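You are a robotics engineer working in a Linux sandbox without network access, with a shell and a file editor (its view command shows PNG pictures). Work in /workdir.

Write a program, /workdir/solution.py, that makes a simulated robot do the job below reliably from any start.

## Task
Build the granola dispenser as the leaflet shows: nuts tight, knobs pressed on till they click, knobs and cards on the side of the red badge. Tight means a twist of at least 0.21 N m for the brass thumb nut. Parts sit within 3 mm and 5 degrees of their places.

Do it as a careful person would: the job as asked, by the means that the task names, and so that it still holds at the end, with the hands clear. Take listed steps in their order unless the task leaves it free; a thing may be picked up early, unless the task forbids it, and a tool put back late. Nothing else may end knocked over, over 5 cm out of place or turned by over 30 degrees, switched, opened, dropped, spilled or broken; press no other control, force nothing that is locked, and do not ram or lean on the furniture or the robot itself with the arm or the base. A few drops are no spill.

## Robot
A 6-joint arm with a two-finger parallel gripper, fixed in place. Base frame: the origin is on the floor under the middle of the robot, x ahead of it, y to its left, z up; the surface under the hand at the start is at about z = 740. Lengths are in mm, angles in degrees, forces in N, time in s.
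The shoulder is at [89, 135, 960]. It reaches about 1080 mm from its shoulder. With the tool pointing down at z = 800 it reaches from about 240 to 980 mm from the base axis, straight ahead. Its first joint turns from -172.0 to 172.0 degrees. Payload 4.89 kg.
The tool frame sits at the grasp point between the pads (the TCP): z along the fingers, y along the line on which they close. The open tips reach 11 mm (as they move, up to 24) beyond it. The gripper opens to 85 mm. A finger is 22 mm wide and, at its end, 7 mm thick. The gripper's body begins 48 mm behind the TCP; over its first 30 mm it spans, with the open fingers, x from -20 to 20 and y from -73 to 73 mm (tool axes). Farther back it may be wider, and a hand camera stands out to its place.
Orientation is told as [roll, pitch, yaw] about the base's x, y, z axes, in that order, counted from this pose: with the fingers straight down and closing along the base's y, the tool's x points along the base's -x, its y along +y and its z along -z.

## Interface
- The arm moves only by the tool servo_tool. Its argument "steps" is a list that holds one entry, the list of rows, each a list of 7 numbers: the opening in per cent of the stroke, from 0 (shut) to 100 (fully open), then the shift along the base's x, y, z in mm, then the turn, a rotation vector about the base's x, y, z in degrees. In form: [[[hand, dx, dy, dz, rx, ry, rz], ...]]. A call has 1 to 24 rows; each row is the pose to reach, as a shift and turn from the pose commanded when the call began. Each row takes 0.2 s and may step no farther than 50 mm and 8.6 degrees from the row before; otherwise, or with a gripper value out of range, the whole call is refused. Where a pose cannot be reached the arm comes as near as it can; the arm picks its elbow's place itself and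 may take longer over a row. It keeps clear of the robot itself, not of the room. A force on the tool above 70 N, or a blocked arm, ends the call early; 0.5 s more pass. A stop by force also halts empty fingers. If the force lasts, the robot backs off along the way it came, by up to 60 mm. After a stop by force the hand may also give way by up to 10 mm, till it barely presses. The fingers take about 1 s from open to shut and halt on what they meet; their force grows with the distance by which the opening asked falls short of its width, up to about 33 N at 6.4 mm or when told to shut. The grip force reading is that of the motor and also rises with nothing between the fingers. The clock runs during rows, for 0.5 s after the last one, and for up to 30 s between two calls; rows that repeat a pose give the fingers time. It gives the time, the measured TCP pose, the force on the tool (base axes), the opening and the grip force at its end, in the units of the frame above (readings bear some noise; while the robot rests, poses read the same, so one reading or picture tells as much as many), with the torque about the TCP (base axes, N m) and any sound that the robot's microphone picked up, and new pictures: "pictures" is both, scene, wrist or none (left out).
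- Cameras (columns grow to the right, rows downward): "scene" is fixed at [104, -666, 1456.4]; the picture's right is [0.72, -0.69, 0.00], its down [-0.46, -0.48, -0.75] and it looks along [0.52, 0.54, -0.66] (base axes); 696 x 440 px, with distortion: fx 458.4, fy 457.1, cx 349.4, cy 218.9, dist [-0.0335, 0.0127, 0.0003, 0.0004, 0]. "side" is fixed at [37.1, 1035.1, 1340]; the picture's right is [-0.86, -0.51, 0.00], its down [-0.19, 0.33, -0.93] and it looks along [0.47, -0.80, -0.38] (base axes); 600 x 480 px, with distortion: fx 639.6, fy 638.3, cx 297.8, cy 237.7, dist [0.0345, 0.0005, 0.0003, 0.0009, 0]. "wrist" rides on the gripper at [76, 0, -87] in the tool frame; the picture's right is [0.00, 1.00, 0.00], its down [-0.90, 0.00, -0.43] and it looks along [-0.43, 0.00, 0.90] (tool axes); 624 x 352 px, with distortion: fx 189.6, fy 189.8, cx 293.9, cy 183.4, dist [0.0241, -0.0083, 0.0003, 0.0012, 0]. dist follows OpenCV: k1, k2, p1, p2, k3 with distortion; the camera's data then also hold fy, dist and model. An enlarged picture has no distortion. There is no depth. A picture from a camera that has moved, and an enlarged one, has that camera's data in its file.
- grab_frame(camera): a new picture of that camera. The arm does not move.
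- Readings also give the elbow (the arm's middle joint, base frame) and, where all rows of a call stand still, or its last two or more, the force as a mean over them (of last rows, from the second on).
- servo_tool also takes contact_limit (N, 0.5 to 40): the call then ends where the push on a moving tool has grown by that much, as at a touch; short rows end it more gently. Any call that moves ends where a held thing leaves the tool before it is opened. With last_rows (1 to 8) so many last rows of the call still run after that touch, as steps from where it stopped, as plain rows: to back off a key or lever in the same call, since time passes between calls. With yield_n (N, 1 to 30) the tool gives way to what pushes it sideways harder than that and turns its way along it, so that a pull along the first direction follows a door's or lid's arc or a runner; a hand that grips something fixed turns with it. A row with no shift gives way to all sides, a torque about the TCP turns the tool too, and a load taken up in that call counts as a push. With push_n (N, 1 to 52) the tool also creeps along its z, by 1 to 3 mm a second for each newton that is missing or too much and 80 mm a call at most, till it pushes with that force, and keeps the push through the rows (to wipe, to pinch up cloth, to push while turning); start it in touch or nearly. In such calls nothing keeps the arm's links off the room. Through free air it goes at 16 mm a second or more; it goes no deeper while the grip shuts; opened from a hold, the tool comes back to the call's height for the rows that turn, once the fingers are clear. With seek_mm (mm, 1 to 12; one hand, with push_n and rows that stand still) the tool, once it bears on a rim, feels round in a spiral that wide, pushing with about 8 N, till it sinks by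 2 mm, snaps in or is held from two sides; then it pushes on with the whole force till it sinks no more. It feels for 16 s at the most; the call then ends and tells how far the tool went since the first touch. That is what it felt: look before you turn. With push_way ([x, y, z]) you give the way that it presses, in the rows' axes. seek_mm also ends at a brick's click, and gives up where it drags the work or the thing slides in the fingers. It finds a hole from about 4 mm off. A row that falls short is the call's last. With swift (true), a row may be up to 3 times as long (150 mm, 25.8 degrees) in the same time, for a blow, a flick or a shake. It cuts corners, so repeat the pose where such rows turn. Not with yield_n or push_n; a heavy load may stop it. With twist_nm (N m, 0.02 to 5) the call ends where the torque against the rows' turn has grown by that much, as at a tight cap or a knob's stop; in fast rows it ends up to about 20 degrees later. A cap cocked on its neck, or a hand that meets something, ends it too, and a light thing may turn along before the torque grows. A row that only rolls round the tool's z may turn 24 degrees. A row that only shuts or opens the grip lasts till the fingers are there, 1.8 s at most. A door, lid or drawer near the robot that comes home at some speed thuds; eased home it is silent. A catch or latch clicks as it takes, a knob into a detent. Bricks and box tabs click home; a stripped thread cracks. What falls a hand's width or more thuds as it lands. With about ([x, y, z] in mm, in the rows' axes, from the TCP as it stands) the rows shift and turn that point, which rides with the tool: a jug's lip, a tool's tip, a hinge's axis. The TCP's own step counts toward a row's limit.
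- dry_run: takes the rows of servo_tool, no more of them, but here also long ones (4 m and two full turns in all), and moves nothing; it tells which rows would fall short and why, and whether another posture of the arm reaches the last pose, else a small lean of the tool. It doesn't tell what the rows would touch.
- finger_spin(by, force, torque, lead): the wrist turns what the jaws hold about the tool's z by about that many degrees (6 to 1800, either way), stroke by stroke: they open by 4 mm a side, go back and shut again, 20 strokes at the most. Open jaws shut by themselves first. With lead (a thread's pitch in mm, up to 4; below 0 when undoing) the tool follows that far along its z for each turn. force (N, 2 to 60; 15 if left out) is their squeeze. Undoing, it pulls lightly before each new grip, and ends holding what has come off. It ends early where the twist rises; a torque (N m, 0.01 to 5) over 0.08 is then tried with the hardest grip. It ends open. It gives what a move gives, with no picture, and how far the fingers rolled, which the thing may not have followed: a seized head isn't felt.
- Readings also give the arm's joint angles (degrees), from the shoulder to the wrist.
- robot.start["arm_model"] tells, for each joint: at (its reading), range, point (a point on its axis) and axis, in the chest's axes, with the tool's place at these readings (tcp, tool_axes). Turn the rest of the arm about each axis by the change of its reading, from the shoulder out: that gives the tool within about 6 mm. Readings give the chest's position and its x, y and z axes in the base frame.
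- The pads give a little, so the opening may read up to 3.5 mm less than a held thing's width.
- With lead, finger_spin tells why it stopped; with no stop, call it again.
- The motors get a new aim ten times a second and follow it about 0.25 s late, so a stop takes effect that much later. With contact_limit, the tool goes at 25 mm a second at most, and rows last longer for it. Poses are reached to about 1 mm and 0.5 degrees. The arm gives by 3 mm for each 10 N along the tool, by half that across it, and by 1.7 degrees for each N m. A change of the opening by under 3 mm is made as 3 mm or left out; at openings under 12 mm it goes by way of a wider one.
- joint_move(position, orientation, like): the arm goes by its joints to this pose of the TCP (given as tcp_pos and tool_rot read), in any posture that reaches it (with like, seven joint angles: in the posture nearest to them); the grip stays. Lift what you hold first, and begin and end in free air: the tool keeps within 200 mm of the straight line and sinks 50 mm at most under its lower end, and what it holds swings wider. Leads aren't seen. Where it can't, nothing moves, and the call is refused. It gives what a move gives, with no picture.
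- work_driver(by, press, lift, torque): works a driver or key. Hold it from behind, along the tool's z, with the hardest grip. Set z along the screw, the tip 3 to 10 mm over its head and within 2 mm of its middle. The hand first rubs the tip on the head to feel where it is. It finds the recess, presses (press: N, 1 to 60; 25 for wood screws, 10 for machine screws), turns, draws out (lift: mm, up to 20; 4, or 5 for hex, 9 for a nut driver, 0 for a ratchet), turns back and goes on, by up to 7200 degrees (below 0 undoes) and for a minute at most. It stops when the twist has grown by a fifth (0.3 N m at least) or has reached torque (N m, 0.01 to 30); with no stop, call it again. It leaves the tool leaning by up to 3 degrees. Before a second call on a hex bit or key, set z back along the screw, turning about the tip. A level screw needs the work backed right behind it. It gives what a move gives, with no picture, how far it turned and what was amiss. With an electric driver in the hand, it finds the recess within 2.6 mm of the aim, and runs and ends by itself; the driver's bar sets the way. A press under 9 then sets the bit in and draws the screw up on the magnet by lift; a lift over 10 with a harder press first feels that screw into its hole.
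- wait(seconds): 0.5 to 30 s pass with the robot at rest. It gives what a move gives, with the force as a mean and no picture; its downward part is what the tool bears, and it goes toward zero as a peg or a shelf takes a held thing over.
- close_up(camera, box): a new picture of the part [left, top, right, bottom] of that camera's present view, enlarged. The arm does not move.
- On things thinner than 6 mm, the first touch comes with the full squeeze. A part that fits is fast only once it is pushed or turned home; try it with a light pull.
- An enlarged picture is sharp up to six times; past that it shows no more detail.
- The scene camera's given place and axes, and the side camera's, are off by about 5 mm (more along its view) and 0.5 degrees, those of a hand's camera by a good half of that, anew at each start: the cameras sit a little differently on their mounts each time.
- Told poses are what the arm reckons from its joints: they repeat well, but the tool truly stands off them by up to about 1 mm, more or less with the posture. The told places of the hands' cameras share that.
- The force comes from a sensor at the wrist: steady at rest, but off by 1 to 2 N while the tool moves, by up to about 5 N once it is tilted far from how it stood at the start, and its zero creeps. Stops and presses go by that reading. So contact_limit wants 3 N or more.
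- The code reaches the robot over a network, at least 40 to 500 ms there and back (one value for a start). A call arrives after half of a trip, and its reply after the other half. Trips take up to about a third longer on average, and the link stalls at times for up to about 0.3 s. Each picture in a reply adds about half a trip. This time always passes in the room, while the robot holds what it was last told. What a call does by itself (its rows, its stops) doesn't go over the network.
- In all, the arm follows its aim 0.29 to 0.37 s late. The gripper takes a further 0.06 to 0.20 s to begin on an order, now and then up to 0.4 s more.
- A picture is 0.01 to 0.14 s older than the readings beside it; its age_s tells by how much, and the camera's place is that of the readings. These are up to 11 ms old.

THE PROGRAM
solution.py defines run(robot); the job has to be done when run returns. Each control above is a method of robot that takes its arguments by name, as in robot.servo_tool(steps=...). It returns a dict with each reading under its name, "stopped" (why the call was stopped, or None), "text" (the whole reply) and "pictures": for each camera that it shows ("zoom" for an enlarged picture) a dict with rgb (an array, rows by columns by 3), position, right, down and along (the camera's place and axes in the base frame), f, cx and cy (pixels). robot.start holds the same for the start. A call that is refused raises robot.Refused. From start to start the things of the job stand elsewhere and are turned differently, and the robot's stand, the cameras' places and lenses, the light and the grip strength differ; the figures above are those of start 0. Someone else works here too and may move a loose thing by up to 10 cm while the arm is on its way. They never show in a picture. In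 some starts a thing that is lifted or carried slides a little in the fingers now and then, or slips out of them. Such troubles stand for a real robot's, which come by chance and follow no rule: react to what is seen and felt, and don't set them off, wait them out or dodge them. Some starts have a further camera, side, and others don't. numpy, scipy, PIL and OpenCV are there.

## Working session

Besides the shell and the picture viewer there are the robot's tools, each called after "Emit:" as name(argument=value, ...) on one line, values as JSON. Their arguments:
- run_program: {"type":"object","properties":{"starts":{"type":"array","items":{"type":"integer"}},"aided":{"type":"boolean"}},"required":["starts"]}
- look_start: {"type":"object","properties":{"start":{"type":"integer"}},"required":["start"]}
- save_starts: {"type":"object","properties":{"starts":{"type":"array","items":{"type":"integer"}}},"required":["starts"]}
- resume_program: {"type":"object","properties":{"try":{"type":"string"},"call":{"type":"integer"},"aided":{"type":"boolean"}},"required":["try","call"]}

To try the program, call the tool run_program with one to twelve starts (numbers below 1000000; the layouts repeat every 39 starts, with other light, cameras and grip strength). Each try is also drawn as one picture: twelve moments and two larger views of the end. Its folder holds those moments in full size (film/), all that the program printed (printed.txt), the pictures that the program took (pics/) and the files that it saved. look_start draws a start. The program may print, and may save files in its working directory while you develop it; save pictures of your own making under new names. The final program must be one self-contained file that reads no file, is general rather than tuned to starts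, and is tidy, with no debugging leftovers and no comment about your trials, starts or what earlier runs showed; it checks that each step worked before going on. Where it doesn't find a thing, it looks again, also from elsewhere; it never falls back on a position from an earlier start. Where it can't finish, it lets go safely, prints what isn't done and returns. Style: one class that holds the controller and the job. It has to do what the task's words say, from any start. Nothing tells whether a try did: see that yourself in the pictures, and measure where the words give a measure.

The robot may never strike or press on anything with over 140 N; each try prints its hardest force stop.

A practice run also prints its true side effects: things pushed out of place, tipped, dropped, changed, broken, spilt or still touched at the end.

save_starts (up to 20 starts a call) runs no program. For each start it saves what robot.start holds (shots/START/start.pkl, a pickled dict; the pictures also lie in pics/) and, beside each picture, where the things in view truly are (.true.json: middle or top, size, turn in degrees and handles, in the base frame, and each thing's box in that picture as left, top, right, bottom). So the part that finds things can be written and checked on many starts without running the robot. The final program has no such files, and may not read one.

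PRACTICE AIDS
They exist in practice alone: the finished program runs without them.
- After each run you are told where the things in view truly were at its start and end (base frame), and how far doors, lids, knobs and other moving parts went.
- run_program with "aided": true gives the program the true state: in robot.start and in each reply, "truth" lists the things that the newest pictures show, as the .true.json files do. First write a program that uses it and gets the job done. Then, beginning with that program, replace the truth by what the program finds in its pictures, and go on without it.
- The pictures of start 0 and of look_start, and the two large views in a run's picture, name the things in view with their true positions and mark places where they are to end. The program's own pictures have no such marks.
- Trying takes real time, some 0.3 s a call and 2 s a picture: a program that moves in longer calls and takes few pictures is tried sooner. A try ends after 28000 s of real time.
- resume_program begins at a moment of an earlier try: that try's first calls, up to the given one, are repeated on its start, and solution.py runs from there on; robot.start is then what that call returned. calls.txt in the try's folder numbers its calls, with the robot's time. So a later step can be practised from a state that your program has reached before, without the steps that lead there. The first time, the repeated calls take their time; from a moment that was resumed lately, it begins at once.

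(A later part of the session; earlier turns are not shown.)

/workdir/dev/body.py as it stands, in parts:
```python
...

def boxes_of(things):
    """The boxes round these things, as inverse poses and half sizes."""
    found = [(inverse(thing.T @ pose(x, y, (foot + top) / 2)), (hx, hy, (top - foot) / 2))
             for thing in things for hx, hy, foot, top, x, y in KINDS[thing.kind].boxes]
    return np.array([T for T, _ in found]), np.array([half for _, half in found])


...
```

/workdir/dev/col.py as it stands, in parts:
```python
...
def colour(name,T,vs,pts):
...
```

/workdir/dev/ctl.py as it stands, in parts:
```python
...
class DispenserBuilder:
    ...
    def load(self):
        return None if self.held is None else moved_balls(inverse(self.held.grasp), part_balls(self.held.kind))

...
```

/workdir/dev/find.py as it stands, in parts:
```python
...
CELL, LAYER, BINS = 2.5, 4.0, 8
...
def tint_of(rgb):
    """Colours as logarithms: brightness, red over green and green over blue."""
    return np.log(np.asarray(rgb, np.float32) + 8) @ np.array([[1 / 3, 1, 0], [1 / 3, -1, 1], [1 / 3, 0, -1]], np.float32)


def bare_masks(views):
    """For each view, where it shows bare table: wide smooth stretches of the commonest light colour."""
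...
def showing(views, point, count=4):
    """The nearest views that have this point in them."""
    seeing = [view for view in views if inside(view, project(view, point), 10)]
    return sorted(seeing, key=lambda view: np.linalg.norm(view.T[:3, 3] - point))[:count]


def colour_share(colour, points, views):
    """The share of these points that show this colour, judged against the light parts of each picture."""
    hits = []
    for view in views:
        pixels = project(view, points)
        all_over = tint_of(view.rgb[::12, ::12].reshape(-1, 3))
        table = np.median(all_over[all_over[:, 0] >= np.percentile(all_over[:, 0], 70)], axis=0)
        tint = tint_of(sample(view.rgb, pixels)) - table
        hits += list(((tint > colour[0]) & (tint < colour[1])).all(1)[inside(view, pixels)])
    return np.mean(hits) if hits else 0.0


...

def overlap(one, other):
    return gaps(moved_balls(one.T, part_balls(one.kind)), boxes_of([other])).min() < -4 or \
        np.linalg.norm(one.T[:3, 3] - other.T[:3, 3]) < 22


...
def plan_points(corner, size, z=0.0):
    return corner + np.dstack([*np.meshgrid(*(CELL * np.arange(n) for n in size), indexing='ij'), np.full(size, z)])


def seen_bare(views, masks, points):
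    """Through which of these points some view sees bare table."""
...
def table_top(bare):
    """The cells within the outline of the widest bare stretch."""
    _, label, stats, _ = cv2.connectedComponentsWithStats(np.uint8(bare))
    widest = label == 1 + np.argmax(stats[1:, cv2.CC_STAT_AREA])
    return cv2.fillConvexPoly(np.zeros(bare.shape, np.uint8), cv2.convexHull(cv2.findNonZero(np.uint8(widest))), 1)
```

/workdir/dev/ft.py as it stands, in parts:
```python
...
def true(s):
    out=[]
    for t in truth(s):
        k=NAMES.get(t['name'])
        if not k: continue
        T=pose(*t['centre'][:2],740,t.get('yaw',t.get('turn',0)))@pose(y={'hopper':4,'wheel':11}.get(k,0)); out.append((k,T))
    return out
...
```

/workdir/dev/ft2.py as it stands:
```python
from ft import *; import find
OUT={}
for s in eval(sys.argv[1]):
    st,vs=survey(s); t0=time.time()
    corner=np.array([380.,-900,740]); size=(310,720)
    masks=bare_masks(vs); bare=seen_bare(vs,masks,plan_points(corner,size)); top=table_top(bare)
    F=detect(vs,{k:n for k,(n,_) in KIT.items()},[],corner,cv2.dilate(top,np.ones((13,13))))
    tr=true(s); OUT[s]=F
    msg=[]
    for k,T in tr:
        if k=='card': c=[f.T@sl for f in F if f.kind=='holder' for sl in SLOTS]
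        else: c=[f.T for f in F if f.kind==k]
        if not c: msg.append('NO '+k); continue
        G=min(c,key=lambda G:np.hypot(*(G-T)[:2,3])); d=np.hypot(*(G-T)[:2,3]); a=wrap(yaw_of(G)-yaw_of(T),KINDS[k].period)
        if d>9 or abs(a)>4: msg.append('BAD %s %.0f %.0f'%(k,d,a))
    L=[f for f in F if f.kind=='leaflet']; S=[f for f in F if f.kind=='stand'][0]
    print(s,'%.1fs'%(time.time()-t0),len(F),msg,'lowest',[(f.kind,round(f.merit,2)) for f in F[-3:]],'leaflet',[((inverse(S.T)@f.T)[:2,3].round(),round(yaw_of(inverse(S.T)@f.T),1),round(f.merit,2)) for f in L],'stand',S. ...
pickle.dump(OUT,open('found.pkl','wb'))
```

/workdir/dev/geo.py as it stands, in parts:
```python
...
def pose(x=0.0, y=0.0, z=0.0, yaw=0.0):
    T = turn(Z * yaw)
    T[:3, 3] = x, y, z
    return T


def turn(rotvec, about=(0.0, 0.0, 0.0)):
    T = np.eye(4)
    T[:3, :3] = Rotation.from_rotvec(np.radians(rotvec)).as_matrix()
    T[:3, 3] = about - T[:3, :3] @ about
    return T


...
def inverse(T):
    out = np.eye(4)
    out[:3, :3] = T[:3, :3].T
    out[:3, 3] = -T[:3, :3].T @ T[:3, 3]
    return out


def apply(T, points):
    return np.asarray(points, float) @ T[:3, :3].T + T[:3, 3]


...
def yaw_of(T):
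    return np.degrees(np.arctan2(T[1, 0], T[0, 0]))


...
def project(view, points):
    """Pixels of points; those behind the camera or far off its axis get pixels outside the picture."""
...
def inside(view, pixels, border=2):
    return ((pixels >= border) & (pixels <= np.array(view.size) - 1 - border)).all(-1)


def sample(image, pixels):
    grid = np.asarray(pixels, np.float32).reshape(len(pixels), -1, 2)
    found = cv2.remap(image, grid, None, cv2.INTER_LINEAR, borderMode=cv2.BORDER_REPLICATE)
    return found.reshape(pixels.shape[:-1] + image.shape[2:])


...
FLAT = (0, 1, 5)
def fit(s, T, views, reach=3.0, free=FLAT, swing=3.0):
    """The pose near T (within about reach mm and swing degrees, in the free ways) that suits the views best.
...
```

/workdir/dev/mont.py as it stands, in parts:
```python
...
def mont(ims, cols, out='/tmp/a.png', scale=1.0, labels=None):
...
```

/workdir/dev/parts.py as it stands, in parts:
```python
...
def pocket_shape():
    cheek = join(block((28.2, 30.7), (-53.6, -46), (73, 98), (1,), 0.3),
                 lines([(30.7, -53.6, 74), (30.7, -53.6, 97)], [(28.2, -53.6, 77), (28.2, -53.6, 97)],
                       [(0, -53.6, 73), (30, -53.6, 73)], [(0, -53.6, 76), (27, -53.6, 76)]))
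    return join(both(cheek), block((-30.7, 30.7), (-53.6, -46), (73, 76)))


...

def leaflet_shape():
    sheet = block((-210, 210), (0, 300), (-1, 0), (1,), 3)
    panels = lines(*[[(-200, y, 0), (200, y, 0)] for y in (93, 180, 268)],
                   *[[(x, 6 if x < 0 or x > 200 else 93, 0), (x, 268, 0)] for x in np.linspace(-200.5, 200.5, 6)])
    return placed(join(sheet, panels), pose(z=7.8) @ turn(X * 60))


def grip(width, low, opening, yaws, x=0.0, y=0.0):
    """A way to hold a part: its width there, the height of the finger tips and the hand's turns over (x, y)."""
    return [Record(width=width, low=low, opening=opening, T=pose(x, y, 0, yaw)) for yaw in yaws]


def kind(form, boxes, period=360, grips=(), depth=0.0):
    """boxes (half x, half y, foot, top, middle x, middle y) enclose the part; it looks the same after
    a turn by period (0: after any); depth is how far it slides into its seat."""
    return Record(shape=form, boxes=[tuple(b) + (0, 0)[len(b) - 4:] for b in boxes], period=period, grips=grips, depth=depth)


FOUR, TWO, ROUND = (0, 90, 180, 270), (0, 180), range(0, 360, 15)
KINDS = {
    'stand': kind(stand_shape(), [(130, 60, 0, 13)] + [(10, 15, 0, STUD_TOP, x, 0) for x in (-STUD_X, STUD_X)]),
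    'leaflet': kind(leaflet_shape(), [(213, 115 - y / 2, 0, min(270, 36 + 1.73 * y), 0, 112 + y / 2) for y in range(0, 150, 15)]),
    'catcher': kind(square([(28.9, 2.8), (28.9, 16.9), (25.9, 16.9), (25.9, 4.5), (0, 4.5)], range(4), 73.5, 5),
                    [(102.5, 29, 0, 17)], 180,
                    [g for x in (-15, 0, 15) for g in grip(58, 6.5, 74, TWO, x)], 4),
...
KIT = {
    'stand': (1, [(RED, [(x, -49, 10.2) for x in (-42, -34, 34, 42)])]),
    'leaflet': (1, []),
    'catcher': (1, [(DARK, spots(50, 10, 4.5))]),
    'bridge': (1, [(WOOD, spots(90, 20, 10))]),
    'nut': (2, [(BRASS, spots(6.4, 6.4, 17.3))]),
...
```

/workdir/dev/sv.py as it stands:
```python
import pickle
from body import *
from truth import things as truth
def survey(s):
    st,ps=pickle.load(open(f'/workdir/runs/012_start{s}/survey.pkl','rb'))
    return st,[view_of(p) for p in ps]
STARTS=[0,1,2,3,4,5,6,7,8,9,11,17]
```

View /tmp/a.png

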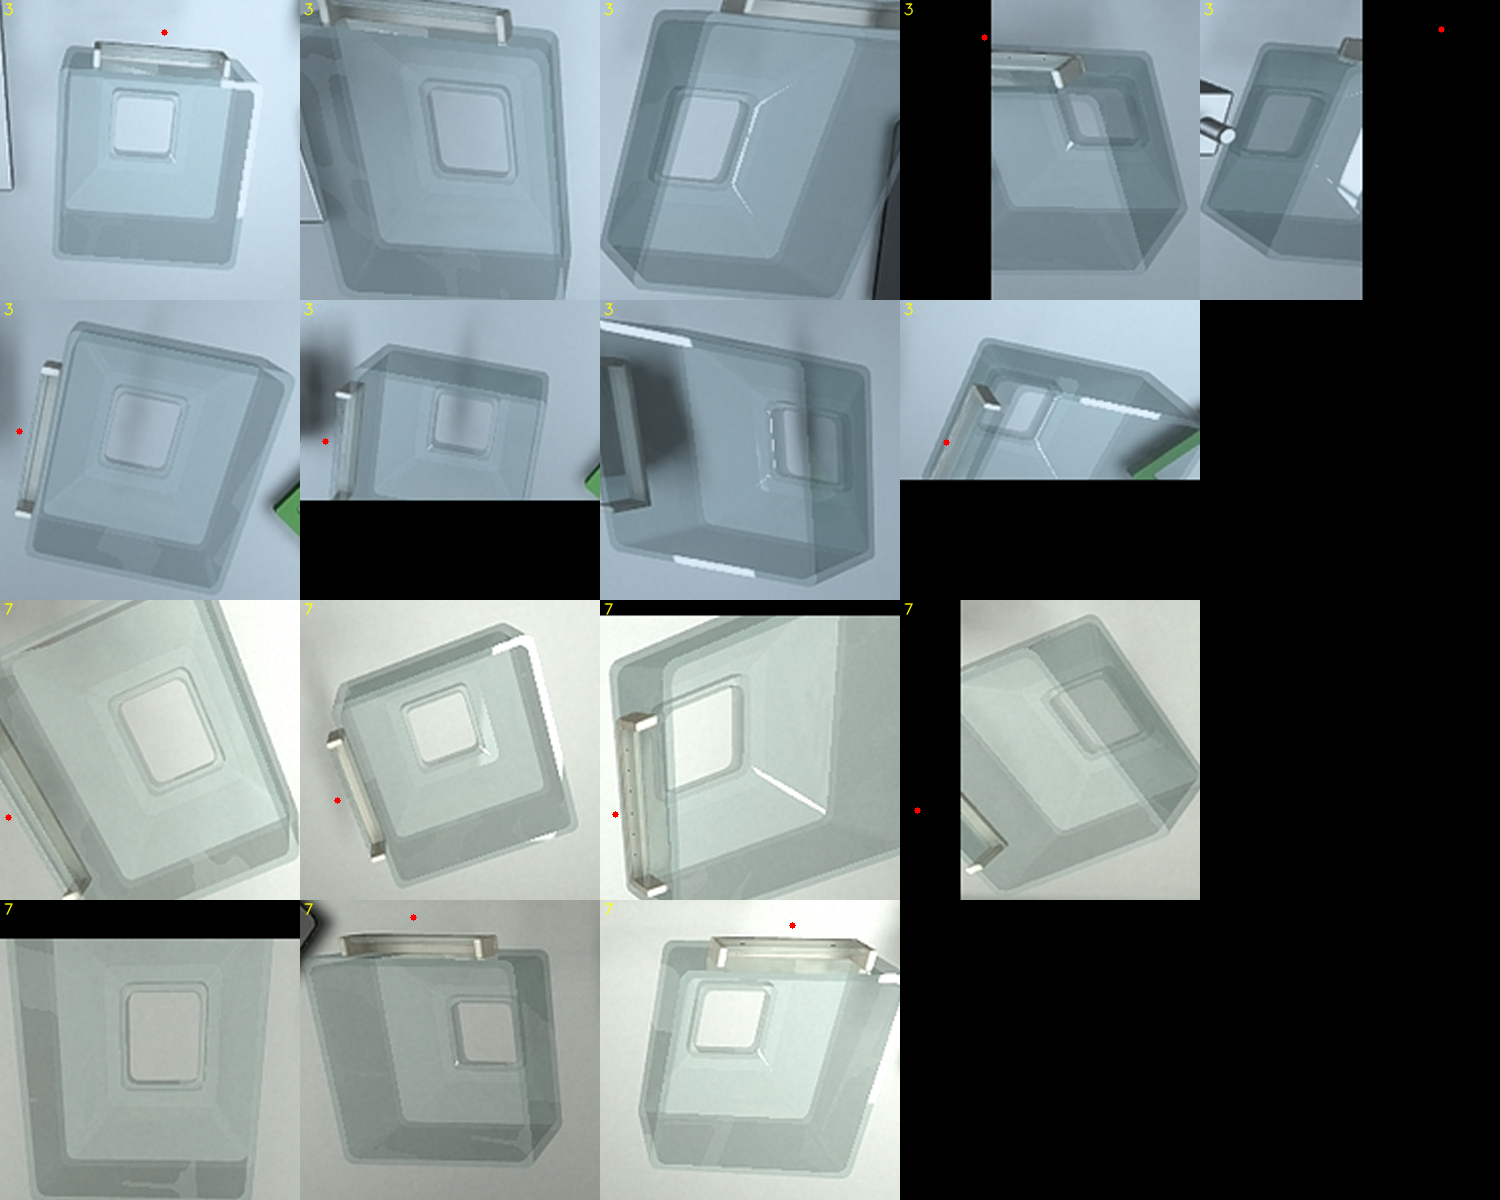

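```bash
cd /workdir/dev; python3 - <<'E'
s=open('parts.py').read()
a=s.index('def leaflet_shape'); b=s.index('def grip(width')
s=s[:a]+s[b:]
s=s.replace("kind(leaflet_shape(), [","kind(None, [").replace("    'leaflet': (1, []),\n","")
open('parts.py','w').write(s)
s=open('find.py').read()
a=s.index('def colour_share'); b=s.index('def overlap')
s=s[:a]+'''def tints_at(points, views):
    """The colours that the views show at these points, against the light parts of each picture."""
    found = [np.zeros((0, 3))]
    for view in views:
        pixels = project(view, points)
        all_over = tint_of(view.rgb[::12, ::12].reshape(-1, 3))
        table = np.median(all_over[all_over[:, 0] >= np.percentile(all_over[:, 0], 70)], axis=0)
        found.append((tint_of(sample(view.rgb, pixels)) - table)[inside(view, pixels)])
    return np.vstack(found)


def colour_share(colour, points, views):
    tints = tints_at(points, views)
    return ((tints > colour[0]) & (tints < colour[1])).all(1).sum() / max(len(tints), 1)


def pocket_merit(T, views):
    """How much the front of a hopper in this pose looks like its pocket, which is beige."""
    points = [(x, y, 76) for x in range(-28, 29, 8) for y in (-52, -50, -48)] + [(x, -50, z) for x in (-29.5, 29.5) for z in (82, 90, 97)]
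    warmth = tints_at(apply(T, points), views)[:, 1:].sum(1)
    return np.clip(warmth, -0.05, 0.15).sum() / max(len(warmth), 20) + 0.1 * fit(pocket_shape(), T, views, 1.0, (1,))[1]


def facing(name, T, views):
    """T turned so that the badge, the orange card or the pocket is in front, and how well the colours suit it."""
    if name == 'hopper':
        T = max((T @ pose(yaw=yaw) for yaw in FOUR), key=lambda T: pocket_merit(T, views))
    options = [T, T @ pose(yaw=180)] if name in ('stand', 'holder') else [T]
    shares = [max(colour_share(colour, apply(T, points), views) for colour, points in KIT[name][1]) for T in options]
    return options[np.argmax(shares)], max(shares)


def examine(name, T, views):
    """A candidate's pose, refined, and its merit; the merit is 0 if its colours or edges are wrong."""
    views = showing(views, apply(T, Z * KINDS[name].boxes[0][3] / 2))
    if facing(name, T, views)[1] < 0.15:
        return T, 0.0
    T, score = fit(KINDS[name].shape, T, views, 4, FLAT if KINDS[name].period else (0, 1), 4)
    T, share = facing(name, T, views)
    return T, (score + 0.2 * share) * (score > 0.25 and share > 0.25)


'''+s[b:]
s+='''

def find_leaflet(bare, corner, near):
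    """The leaflet near this point, told by its foot: covered table, with bare table before it and at its ends."""
    offsets = plan_points(np.array([-250, -250, 0]), (201, 201))[::2, ::2]
    cells = plan_points(corner, bare.shape)[::2, ::2]
    allowed, found = np.linalg.norm(cells - near, axis=2) < 450, []
    for yaw in range(360):
        x, y = apply(pose(yaw=-yaw), offsets).transpose(2, 0, 1)[:2]
        under, before, beside = (abs(x) < 208) & (abs(y - 24) < 20), (abs(x) < 208) & (abs(y + 6) < 10), (abs(abs(x) - 226) < 14) & (abs(y - 24) < 20)
        kernel = before / before.sum() + beside / beside.sum() / 2 - 1.5 * under / under.sum()
        score = cv2.filter2D(np.float32(bare[::2, ::2]), -1, kernel, borderType=cv2.BORDER_CONSTANT) * allowed
        found.append((score.max(), pose(*cells.reshape(-1, 3)[score.argmax()], yaw)))
    score, T = max(found, key=lambda item: item[0])
    return [Record(kind='leaflet', T=T, merit=score)] if score > 0.9 else []
'''
open('find.py','w').write(s)
s=open('ft2.py').read()
s=s.replace("    tr=true(s); OUT[s]=F","    F+=find_leaflet(bare,corner,[f for f in F if f.kind=='stand'][0].T[:3,3])\n    tr=true(s); OUT[s]=F\n    print('   pocket',[np.array([pocket_merit(f.T@pose(yaw=a),showing(vs,f.T[:3,3]+Z*52)) for a in FOUR]) for f in F if f.kind=='hopper'])")
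s=s.replace("round(f.merit,2)","round(float(f.merit),2)").replace("round(yaw_of(inverse(S.T)@f.T),1)","round(float(yaw_of(inverse(S.T)@f.T)),1)")
open('ft2.py','w').write(s)
E
python3 ft2.py STARTS
cat > leaf2.py <<'E'
from ft import *; from mont import mont
from scipy.optimize import minimize
F=pickle.load(open('found.pkl','rb')); ims=[]
def rect(v,T,u,h,res):
    U,H=np.meshgrid(np.arange(*u,res),np.arange(h[1],h[0],-res))
    uv=project(v,apply(T,np.stack([U,H,0*U],-1))); ok=inside(v,uv)
    return sample(v.rgb,uv)*ok[...,None],ok
for s in STARTS:
    st,vs=survey(s); L=[f.T for f in F[s] if f.kind=='leaflet'][0]
    plane=lambda p:L@pose(0,p[0],7.8,p[1])@turn(X*p[2])
    use=[v for v in vs if rect(v,plane([0,0,60]),(-200,200),(5,200),8)[1].mean()>.08]
    def cost(p):
        R=[rect(v,plane(p),(-200,200),(5,200),2) for v in use]
        G=[cv2.GaussianBlur(r.mean(2).astype(np.float32),(0,0),1.5)-cv2.GaussianBlur(r.mean(2).astype(np.float32),(0,0),4) for r,_ in R]; M=[cv2.erode(o.astype(np.uint8),np.ones((17,17)))>0 for _,o in R]
        a=b=c=1e-6
        for i in range(len(use)):
            for j in range(i):
                m=M[i]&M[j]; a+=(G[i]*G[j])[m].sum(); b+=(G[i]**2)[m].sum(); c+=(G[j]**2)[m].sum()
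        return -a/np.sqrt(b*c)
    r=minimize(cost,[0,0,60],method='Nelder-Mead',options=dict(xatol=.2,fatol=.005,initial_simplex=np.array([0,0,60])+np.vstack([np.zeros(3),np.diag([4,1,3])])));print(s,len(use),r.x,round(r.fun,2))
    R=[rect(v,plane(r.x),(-230,230),(-15,110),.6) for v in use]
    ims.append(np.uint8(sum(a.astype(float) for a,_ in R)/np.maximum(1,sum(o*1. for _,o in R))[...,None]))
mont(ims,2,labels=STARTS)
E
python3 leaf2.py
```

```text
   pocket [array([ 0.12,  0.  , -0.01, -0.01]), array([ 0.08, -0.01, -0.01, -0.  ])]
0 8.0s 21 [] lowest [('hopper', 1.13), ('nut', 1.13), ('leaflet', 1.35)] leaflet [(array([-183.,  150.]), 2.1, 1.35)] stand [745. -48.] -90.1
   pocket [array([ 0.13, -0.01, -0.  , -0.  ]), array([ 0.08, -0.02, -0.02, -0.02])]
1 8.7s 21 [] lowest [('hopper', 0.98), ('nut', 0.96), ('leaflet', 1.39)] leaflet [(array([-230.,  152.]), -0.3, 1.39)] stand [ 789. -100.] -89.7
   pocket [array([0.16, 0.04, 0.04, 0.05]), array([ 0.11,  0.02,  0.02, -0.  ])]
2 8.7s 21 [] lowest [('nut', 1.17), ('housing', 1.15), ('leaflet', 1.35)] leaflet [(array([-243.,  161.]), -0.8, 1.35)] stand [793. -97.] -90.2
   pocket [array([ 0.05, -0.01, -0.01, -0.01]), array([ 0.04, -0.  , -0.01, -0.  ])]
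3 9.0s 21 [] lowest [('nut', 0.96), ('holder', 0.94), ('leaflet', 1.41)] leaflet [(array([-234.,  181.]), 0.4, 1.41)] stand [847. -51.] -89.4
   pocket [array([ 0.11, -0.01, -0.02, -0.01]), array([ 0.09, -0.02, -0.02, -0.01])]
4 8.7s 21 [] lowest [('nut', 1.12), ('nut', 1.06), ('leaflet', 1.33)] leaflet [(array([-245.,  159.]), -0.9, 1.33)] stand [ 846. -155.] -90.1
   pocket [array([ 0.06,  0.02, -0.01, -0.01]), array([ 0.07, -0.03, -0.02, -0.03])]
5 8.9s 21 [] lowest [('hopper', 1.18), ('hopper', 1.0), ('leaflet', 1.34)] leaflet [(array([-251.,  154.]), -0.3, 1.34)] stand [797.   3.] -89.7
   pocket [array([ 0.06, -0.01,  0.05, -0.  ]), array([ 0.09, -0.01, -0.03, -0.  ])]
6 8.1s 21 [] lowest [('nut', 1.13), ('hopper', 1.09), ('leaflet', 1.37)] leaflet [(array([-213.,  160.]), -1.3, 1.37)] stand [796. -49.] -89.7
   pocket [array([ 0.06,  0.  , -0.01, -0.01]), array([ 0.11,  0.  , -0.01,  0.01])]
7 8.2s 21 [] lowest [('wheel', 1.1), ('holder', 1.02), ('leaflet', 1.37)] leaflet [(array([-168.,  160.]), -7.1, 1.37)] stand [800. -48.] -89.9
   pocket [array([ 0.12, -0.01, -0.  , -0.01]), array([ 0.07, -0.01, -0.  , -0.01])]
8 8.5s 21 [] lowest [('hopper', 1.06), ('nut', 1.04), ('leaflet', 1.38)] leaflet [(array([-248.,  143.]), -3.0, 1.38)] stand [ 797. -103.] -90.0
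   pocket [array([ 0.09, -0.01, -0.01, -0.02]), array([ 0.06, -0.01, -0.01, -0.01])]
9 8.7s 21 [] lowest [('nut', 1.04), ('nut', 1.02), ('leaflet', 1.41)] leaflet [(array([-172.,  138.]), -1.4, 1.41)] stand [848.   2.] -89.6
   pocket [array([ 0.13, -0.02, -0.02, -0.01]), array([ 0.08, -0.01, -0.01, -0.  ])]
11 8.2s 21 [] lowest [('hopper', 1.18), ('hopper', 1.12), ('leaflet', 1.31)] leaflet [(array([-164.,  146.]), 2.1, 1.31)] stand [656. -46.] 89.9
   pocket [array([ 0.09,  0.01, -0.  ,  0.01]), array([ 0.07, -0.01, -0.  , -0.01])]
17 8.6s 21 [] lowest [('nut', 1.06), ('housing', 0.99), ('leaflet', 1.23)] leaflet [(array([-89., -87.]), 180.0, 1.23)] stand [603. -97.] 90.0
0 7 [11.76 -0.09 59.94] -0.98
1 7 [ 3.05 -0.44 58.78] -0.94
2 7 [12.83 -0.28 59.97] -0.97
3 4 [18.33  0.08 60.8 ] -0.96
4 3 [12.98 -0.1  60.28] -0.99
5 6 [ 6.29  0.85 59.9 ] -0.96
6 7 [ 8.81  0.43 60.4 ] -0.92
7 6 [13.78  0.85 60.37] -0.98
8 7 [ 6.24  0.27 59.68] -0.98
9 4 [ 8.83  1.   59.88] -0.94
11 4 [ 8.42  0.88 59.98] -0.98
17 6 [13.77 20.51 -1.83] -0.7
```

View /tmp/a.png

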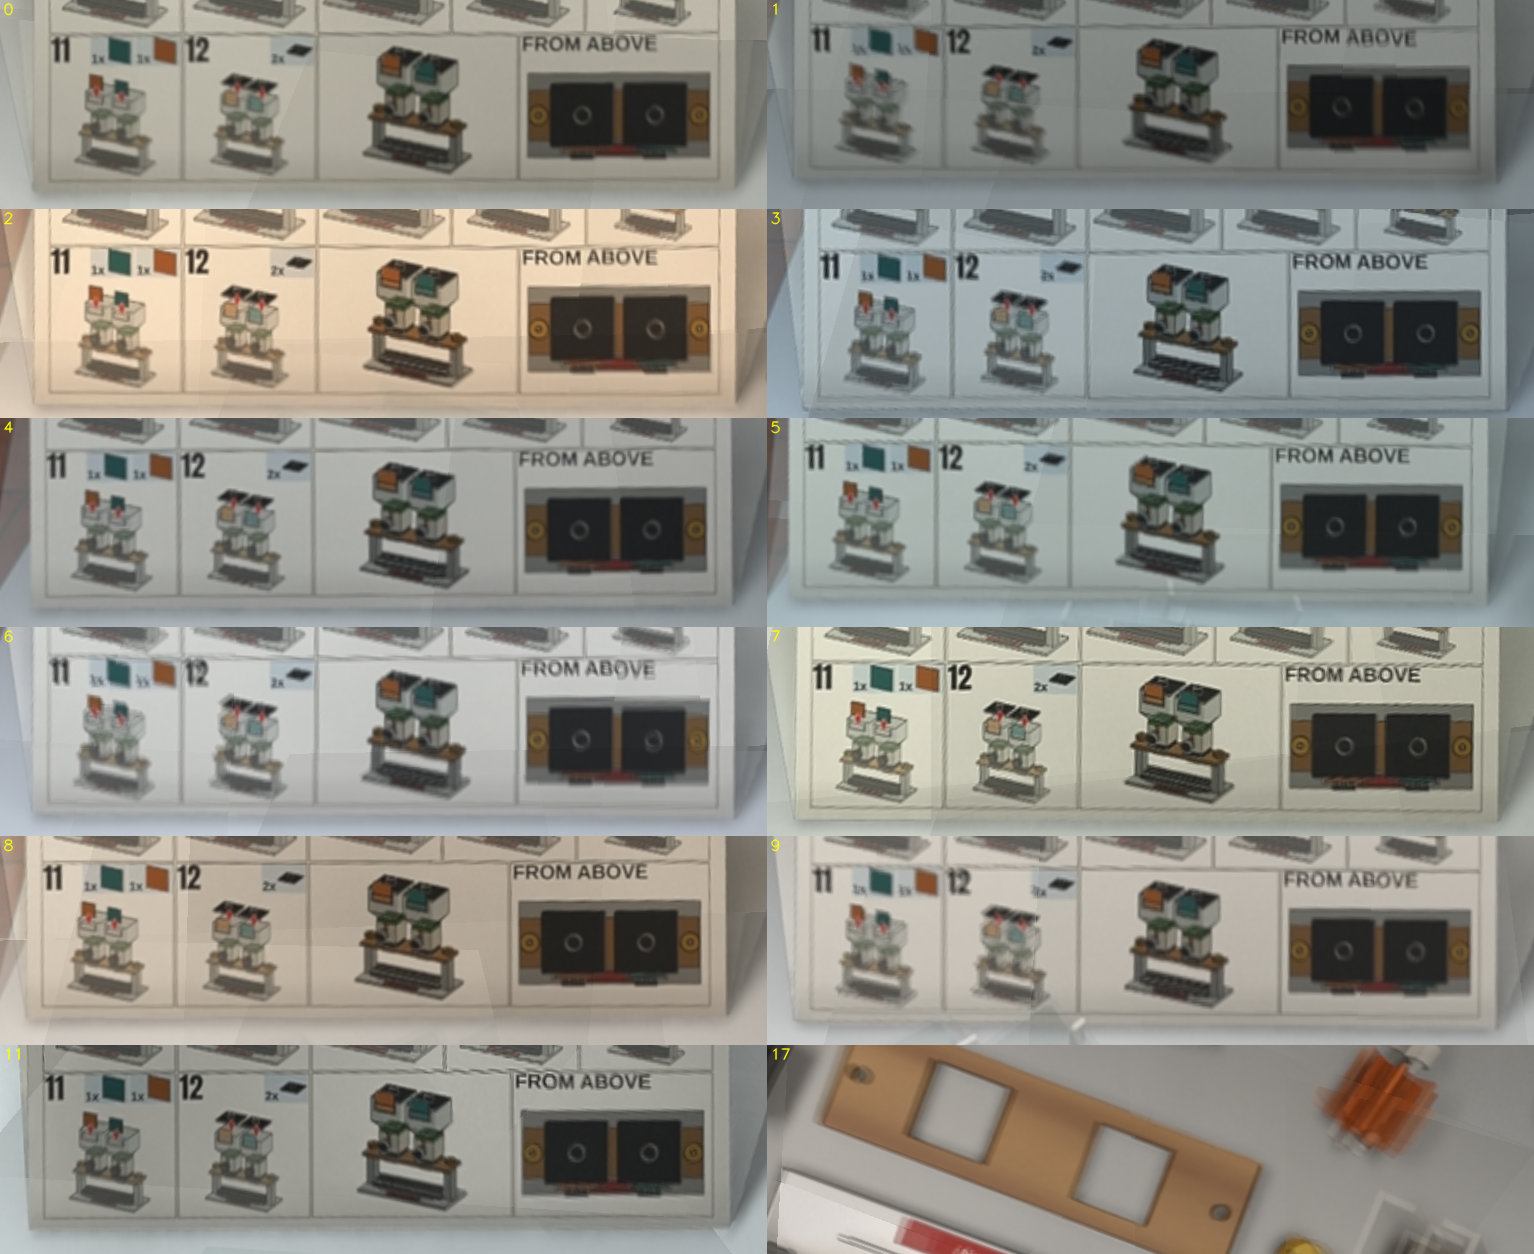

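```bash
cd /workdir/dev; python3 - <<'E'
s=open('find.py').read()
s+='''

def covered(things, corner, size, margin):
    """The cells that lie under these things or within the margin of them."""
    cover = np.zeros(size, np.uint8)
    for thing in things:
        for hx, hy, _, _, x, y in boxes_round(thing):
            outline = apply(thing.T @ pose(x, y), np.array([(1, 1, 0), (-1, 1, 0), (-1, -1, 0), (1, -1, 0)]) * (hx + margin, hy + margin, 0))
            cv2.fillConvexPoly(cover, np.int32(np.rint((outline - corner) / CELL))[:, 1::-1].copy(), 1)
    return cover > 0


def strangers(views, masks, unexplained, corner):
    """Boxes round whatever else stands on the table, as high as the views leave room for."""
    _, label, stats, _ = cv2.connectedComponentsWithStats(cv2.morphologyEx(np.uint8(unexplained), cv2.MORPH_OPEN, np.ones((9, 9))))
    found = []
    for index in range(1, len(stats)):
        points = corner + CELL * np.pad(np.argwhere(label == index), ((0, 0), (0, 1)))
        columns = points[::1 + len(points) // 400] + np.arange(10, 290, 20)[:, None, None] * Z
        heights = 10 + 20 * np.cumprod(~seen_bare(views, masks, columns), axis=0).sum(0)
        (x, y), size, yaw = cv2.minAreaRect(np.float32(points[:, :2]))
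        found.append(Record(kind='stranger', T=pose(x, y, corner[2], yaw), boxes=[(size[0] / 2, size[1] / 2, 0, np.percentile(heights, 75), 0, 0)]))
    return found
'''
open('find.py','w').write(s)
s=open('body.py').read()
s=s.replace('''def boxes_of(things):''','''def boxes_round(thing):
    return thing.boxes if thing.kind == 'stranger' else KINDS[thing.kind].boxes


def boxes_of(things):''').replace("for thing in things for hx, hy, foot, top, x, y in KINDS[thing.kind].boxes]","for thing in things for hx, hy, foot, top, x, y in boxes_round(thing)]")
open('body.py','w').write(s)
E
cat > ft4.py <<'E'
from ft import *; from mont import mont
F=pickle.load(open('found.pkl','rb')); ims=[]; OUT={}
for s in STARTS:
    st,vs=survey(s); things=[f for f in F[s] if f.kind!='leaflet']
    corner=np.array([300.,-900,740]); size=(342,720)
    masks=bare_masks(vs); bare=seen_bare(vs,masks,plan_points(corner,size)); top=table_top(bare)
    S=[f for f in things if f.kind=='stand'][0]
    L=find_leaflet(bare|covered(things,corner,size,4),corner,S.T[:3,3]); things+=L
    things+=strangers(vs,masks,(top>0)&~bare&~covered(things,corner,size,18),corner)
    print(s,[((inverse(S.T)@f.T)[:2,3].round(),round(float(yaw_of(inverse(S.T)@f.T)),1),round(float(f.merit),2)) for f in L],[int(t.boxes[0][3]) for t in things if t.kind=='stranger'])
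    im=np.dstack([np.uint8(bare*100+top*80)]*3)
    im[...,0][covered([t for t in things if t.kind=='stranger'],corner,size,0)]=255
    im[...,2][covered([t for t in things if t.kind!='stranger'],corner,size,0)]=255
    ims.append(im[::-1,::-1].copy()); OUT[s]=(things,top)
mont(ims,3,labels=STARTS,scale=.7); pickle.dump(OUT,open('world.pkl','wb'))
E
python3 ft4.py
```

```text
0 [(array([-183.,  150.]), 2.1, 1.35)] [110, 290, 150, 290, 30]
1 [(array([-230.,  152.]), -0.3, 1.39)] [130, 150, 290]
2 [(array([-238.,  161.]), -0.8, 1.38)] [50, 150, 290]
3 [(array([-234.,  181.]), 0.4, 1.41)] [110, 290, 150, 290]
4 [(array([-245.,  159.]), -0.9, 1.33)] [110, 290, 50, 290]
5 [(array([-251.,  154.]), -0.3, 1.34)] [130, 290, 130, 290, 30]
6 [(array([-213.,  160.]), -1.3, 1.37)] [130, 290, 150, 290]
7 [(array([-168.,  160.]), -7.1, 1.37)] [70, 290, 130, 290]
8 [(array([-248.,  143.]), -3.0, 1.38)] [110, 150, 290]
9 [(array([-172.,  138.]), -1.4, 1.41)] [110, 290, 170, 290, 30]
11 [(array([-164.,  146.]), 2.1, 1.31)] [290, 290, 170, 90]
17 [(array([-163.,  178.]), -1.0, 1.07)] [290, 290, 190, 90, 90]
```

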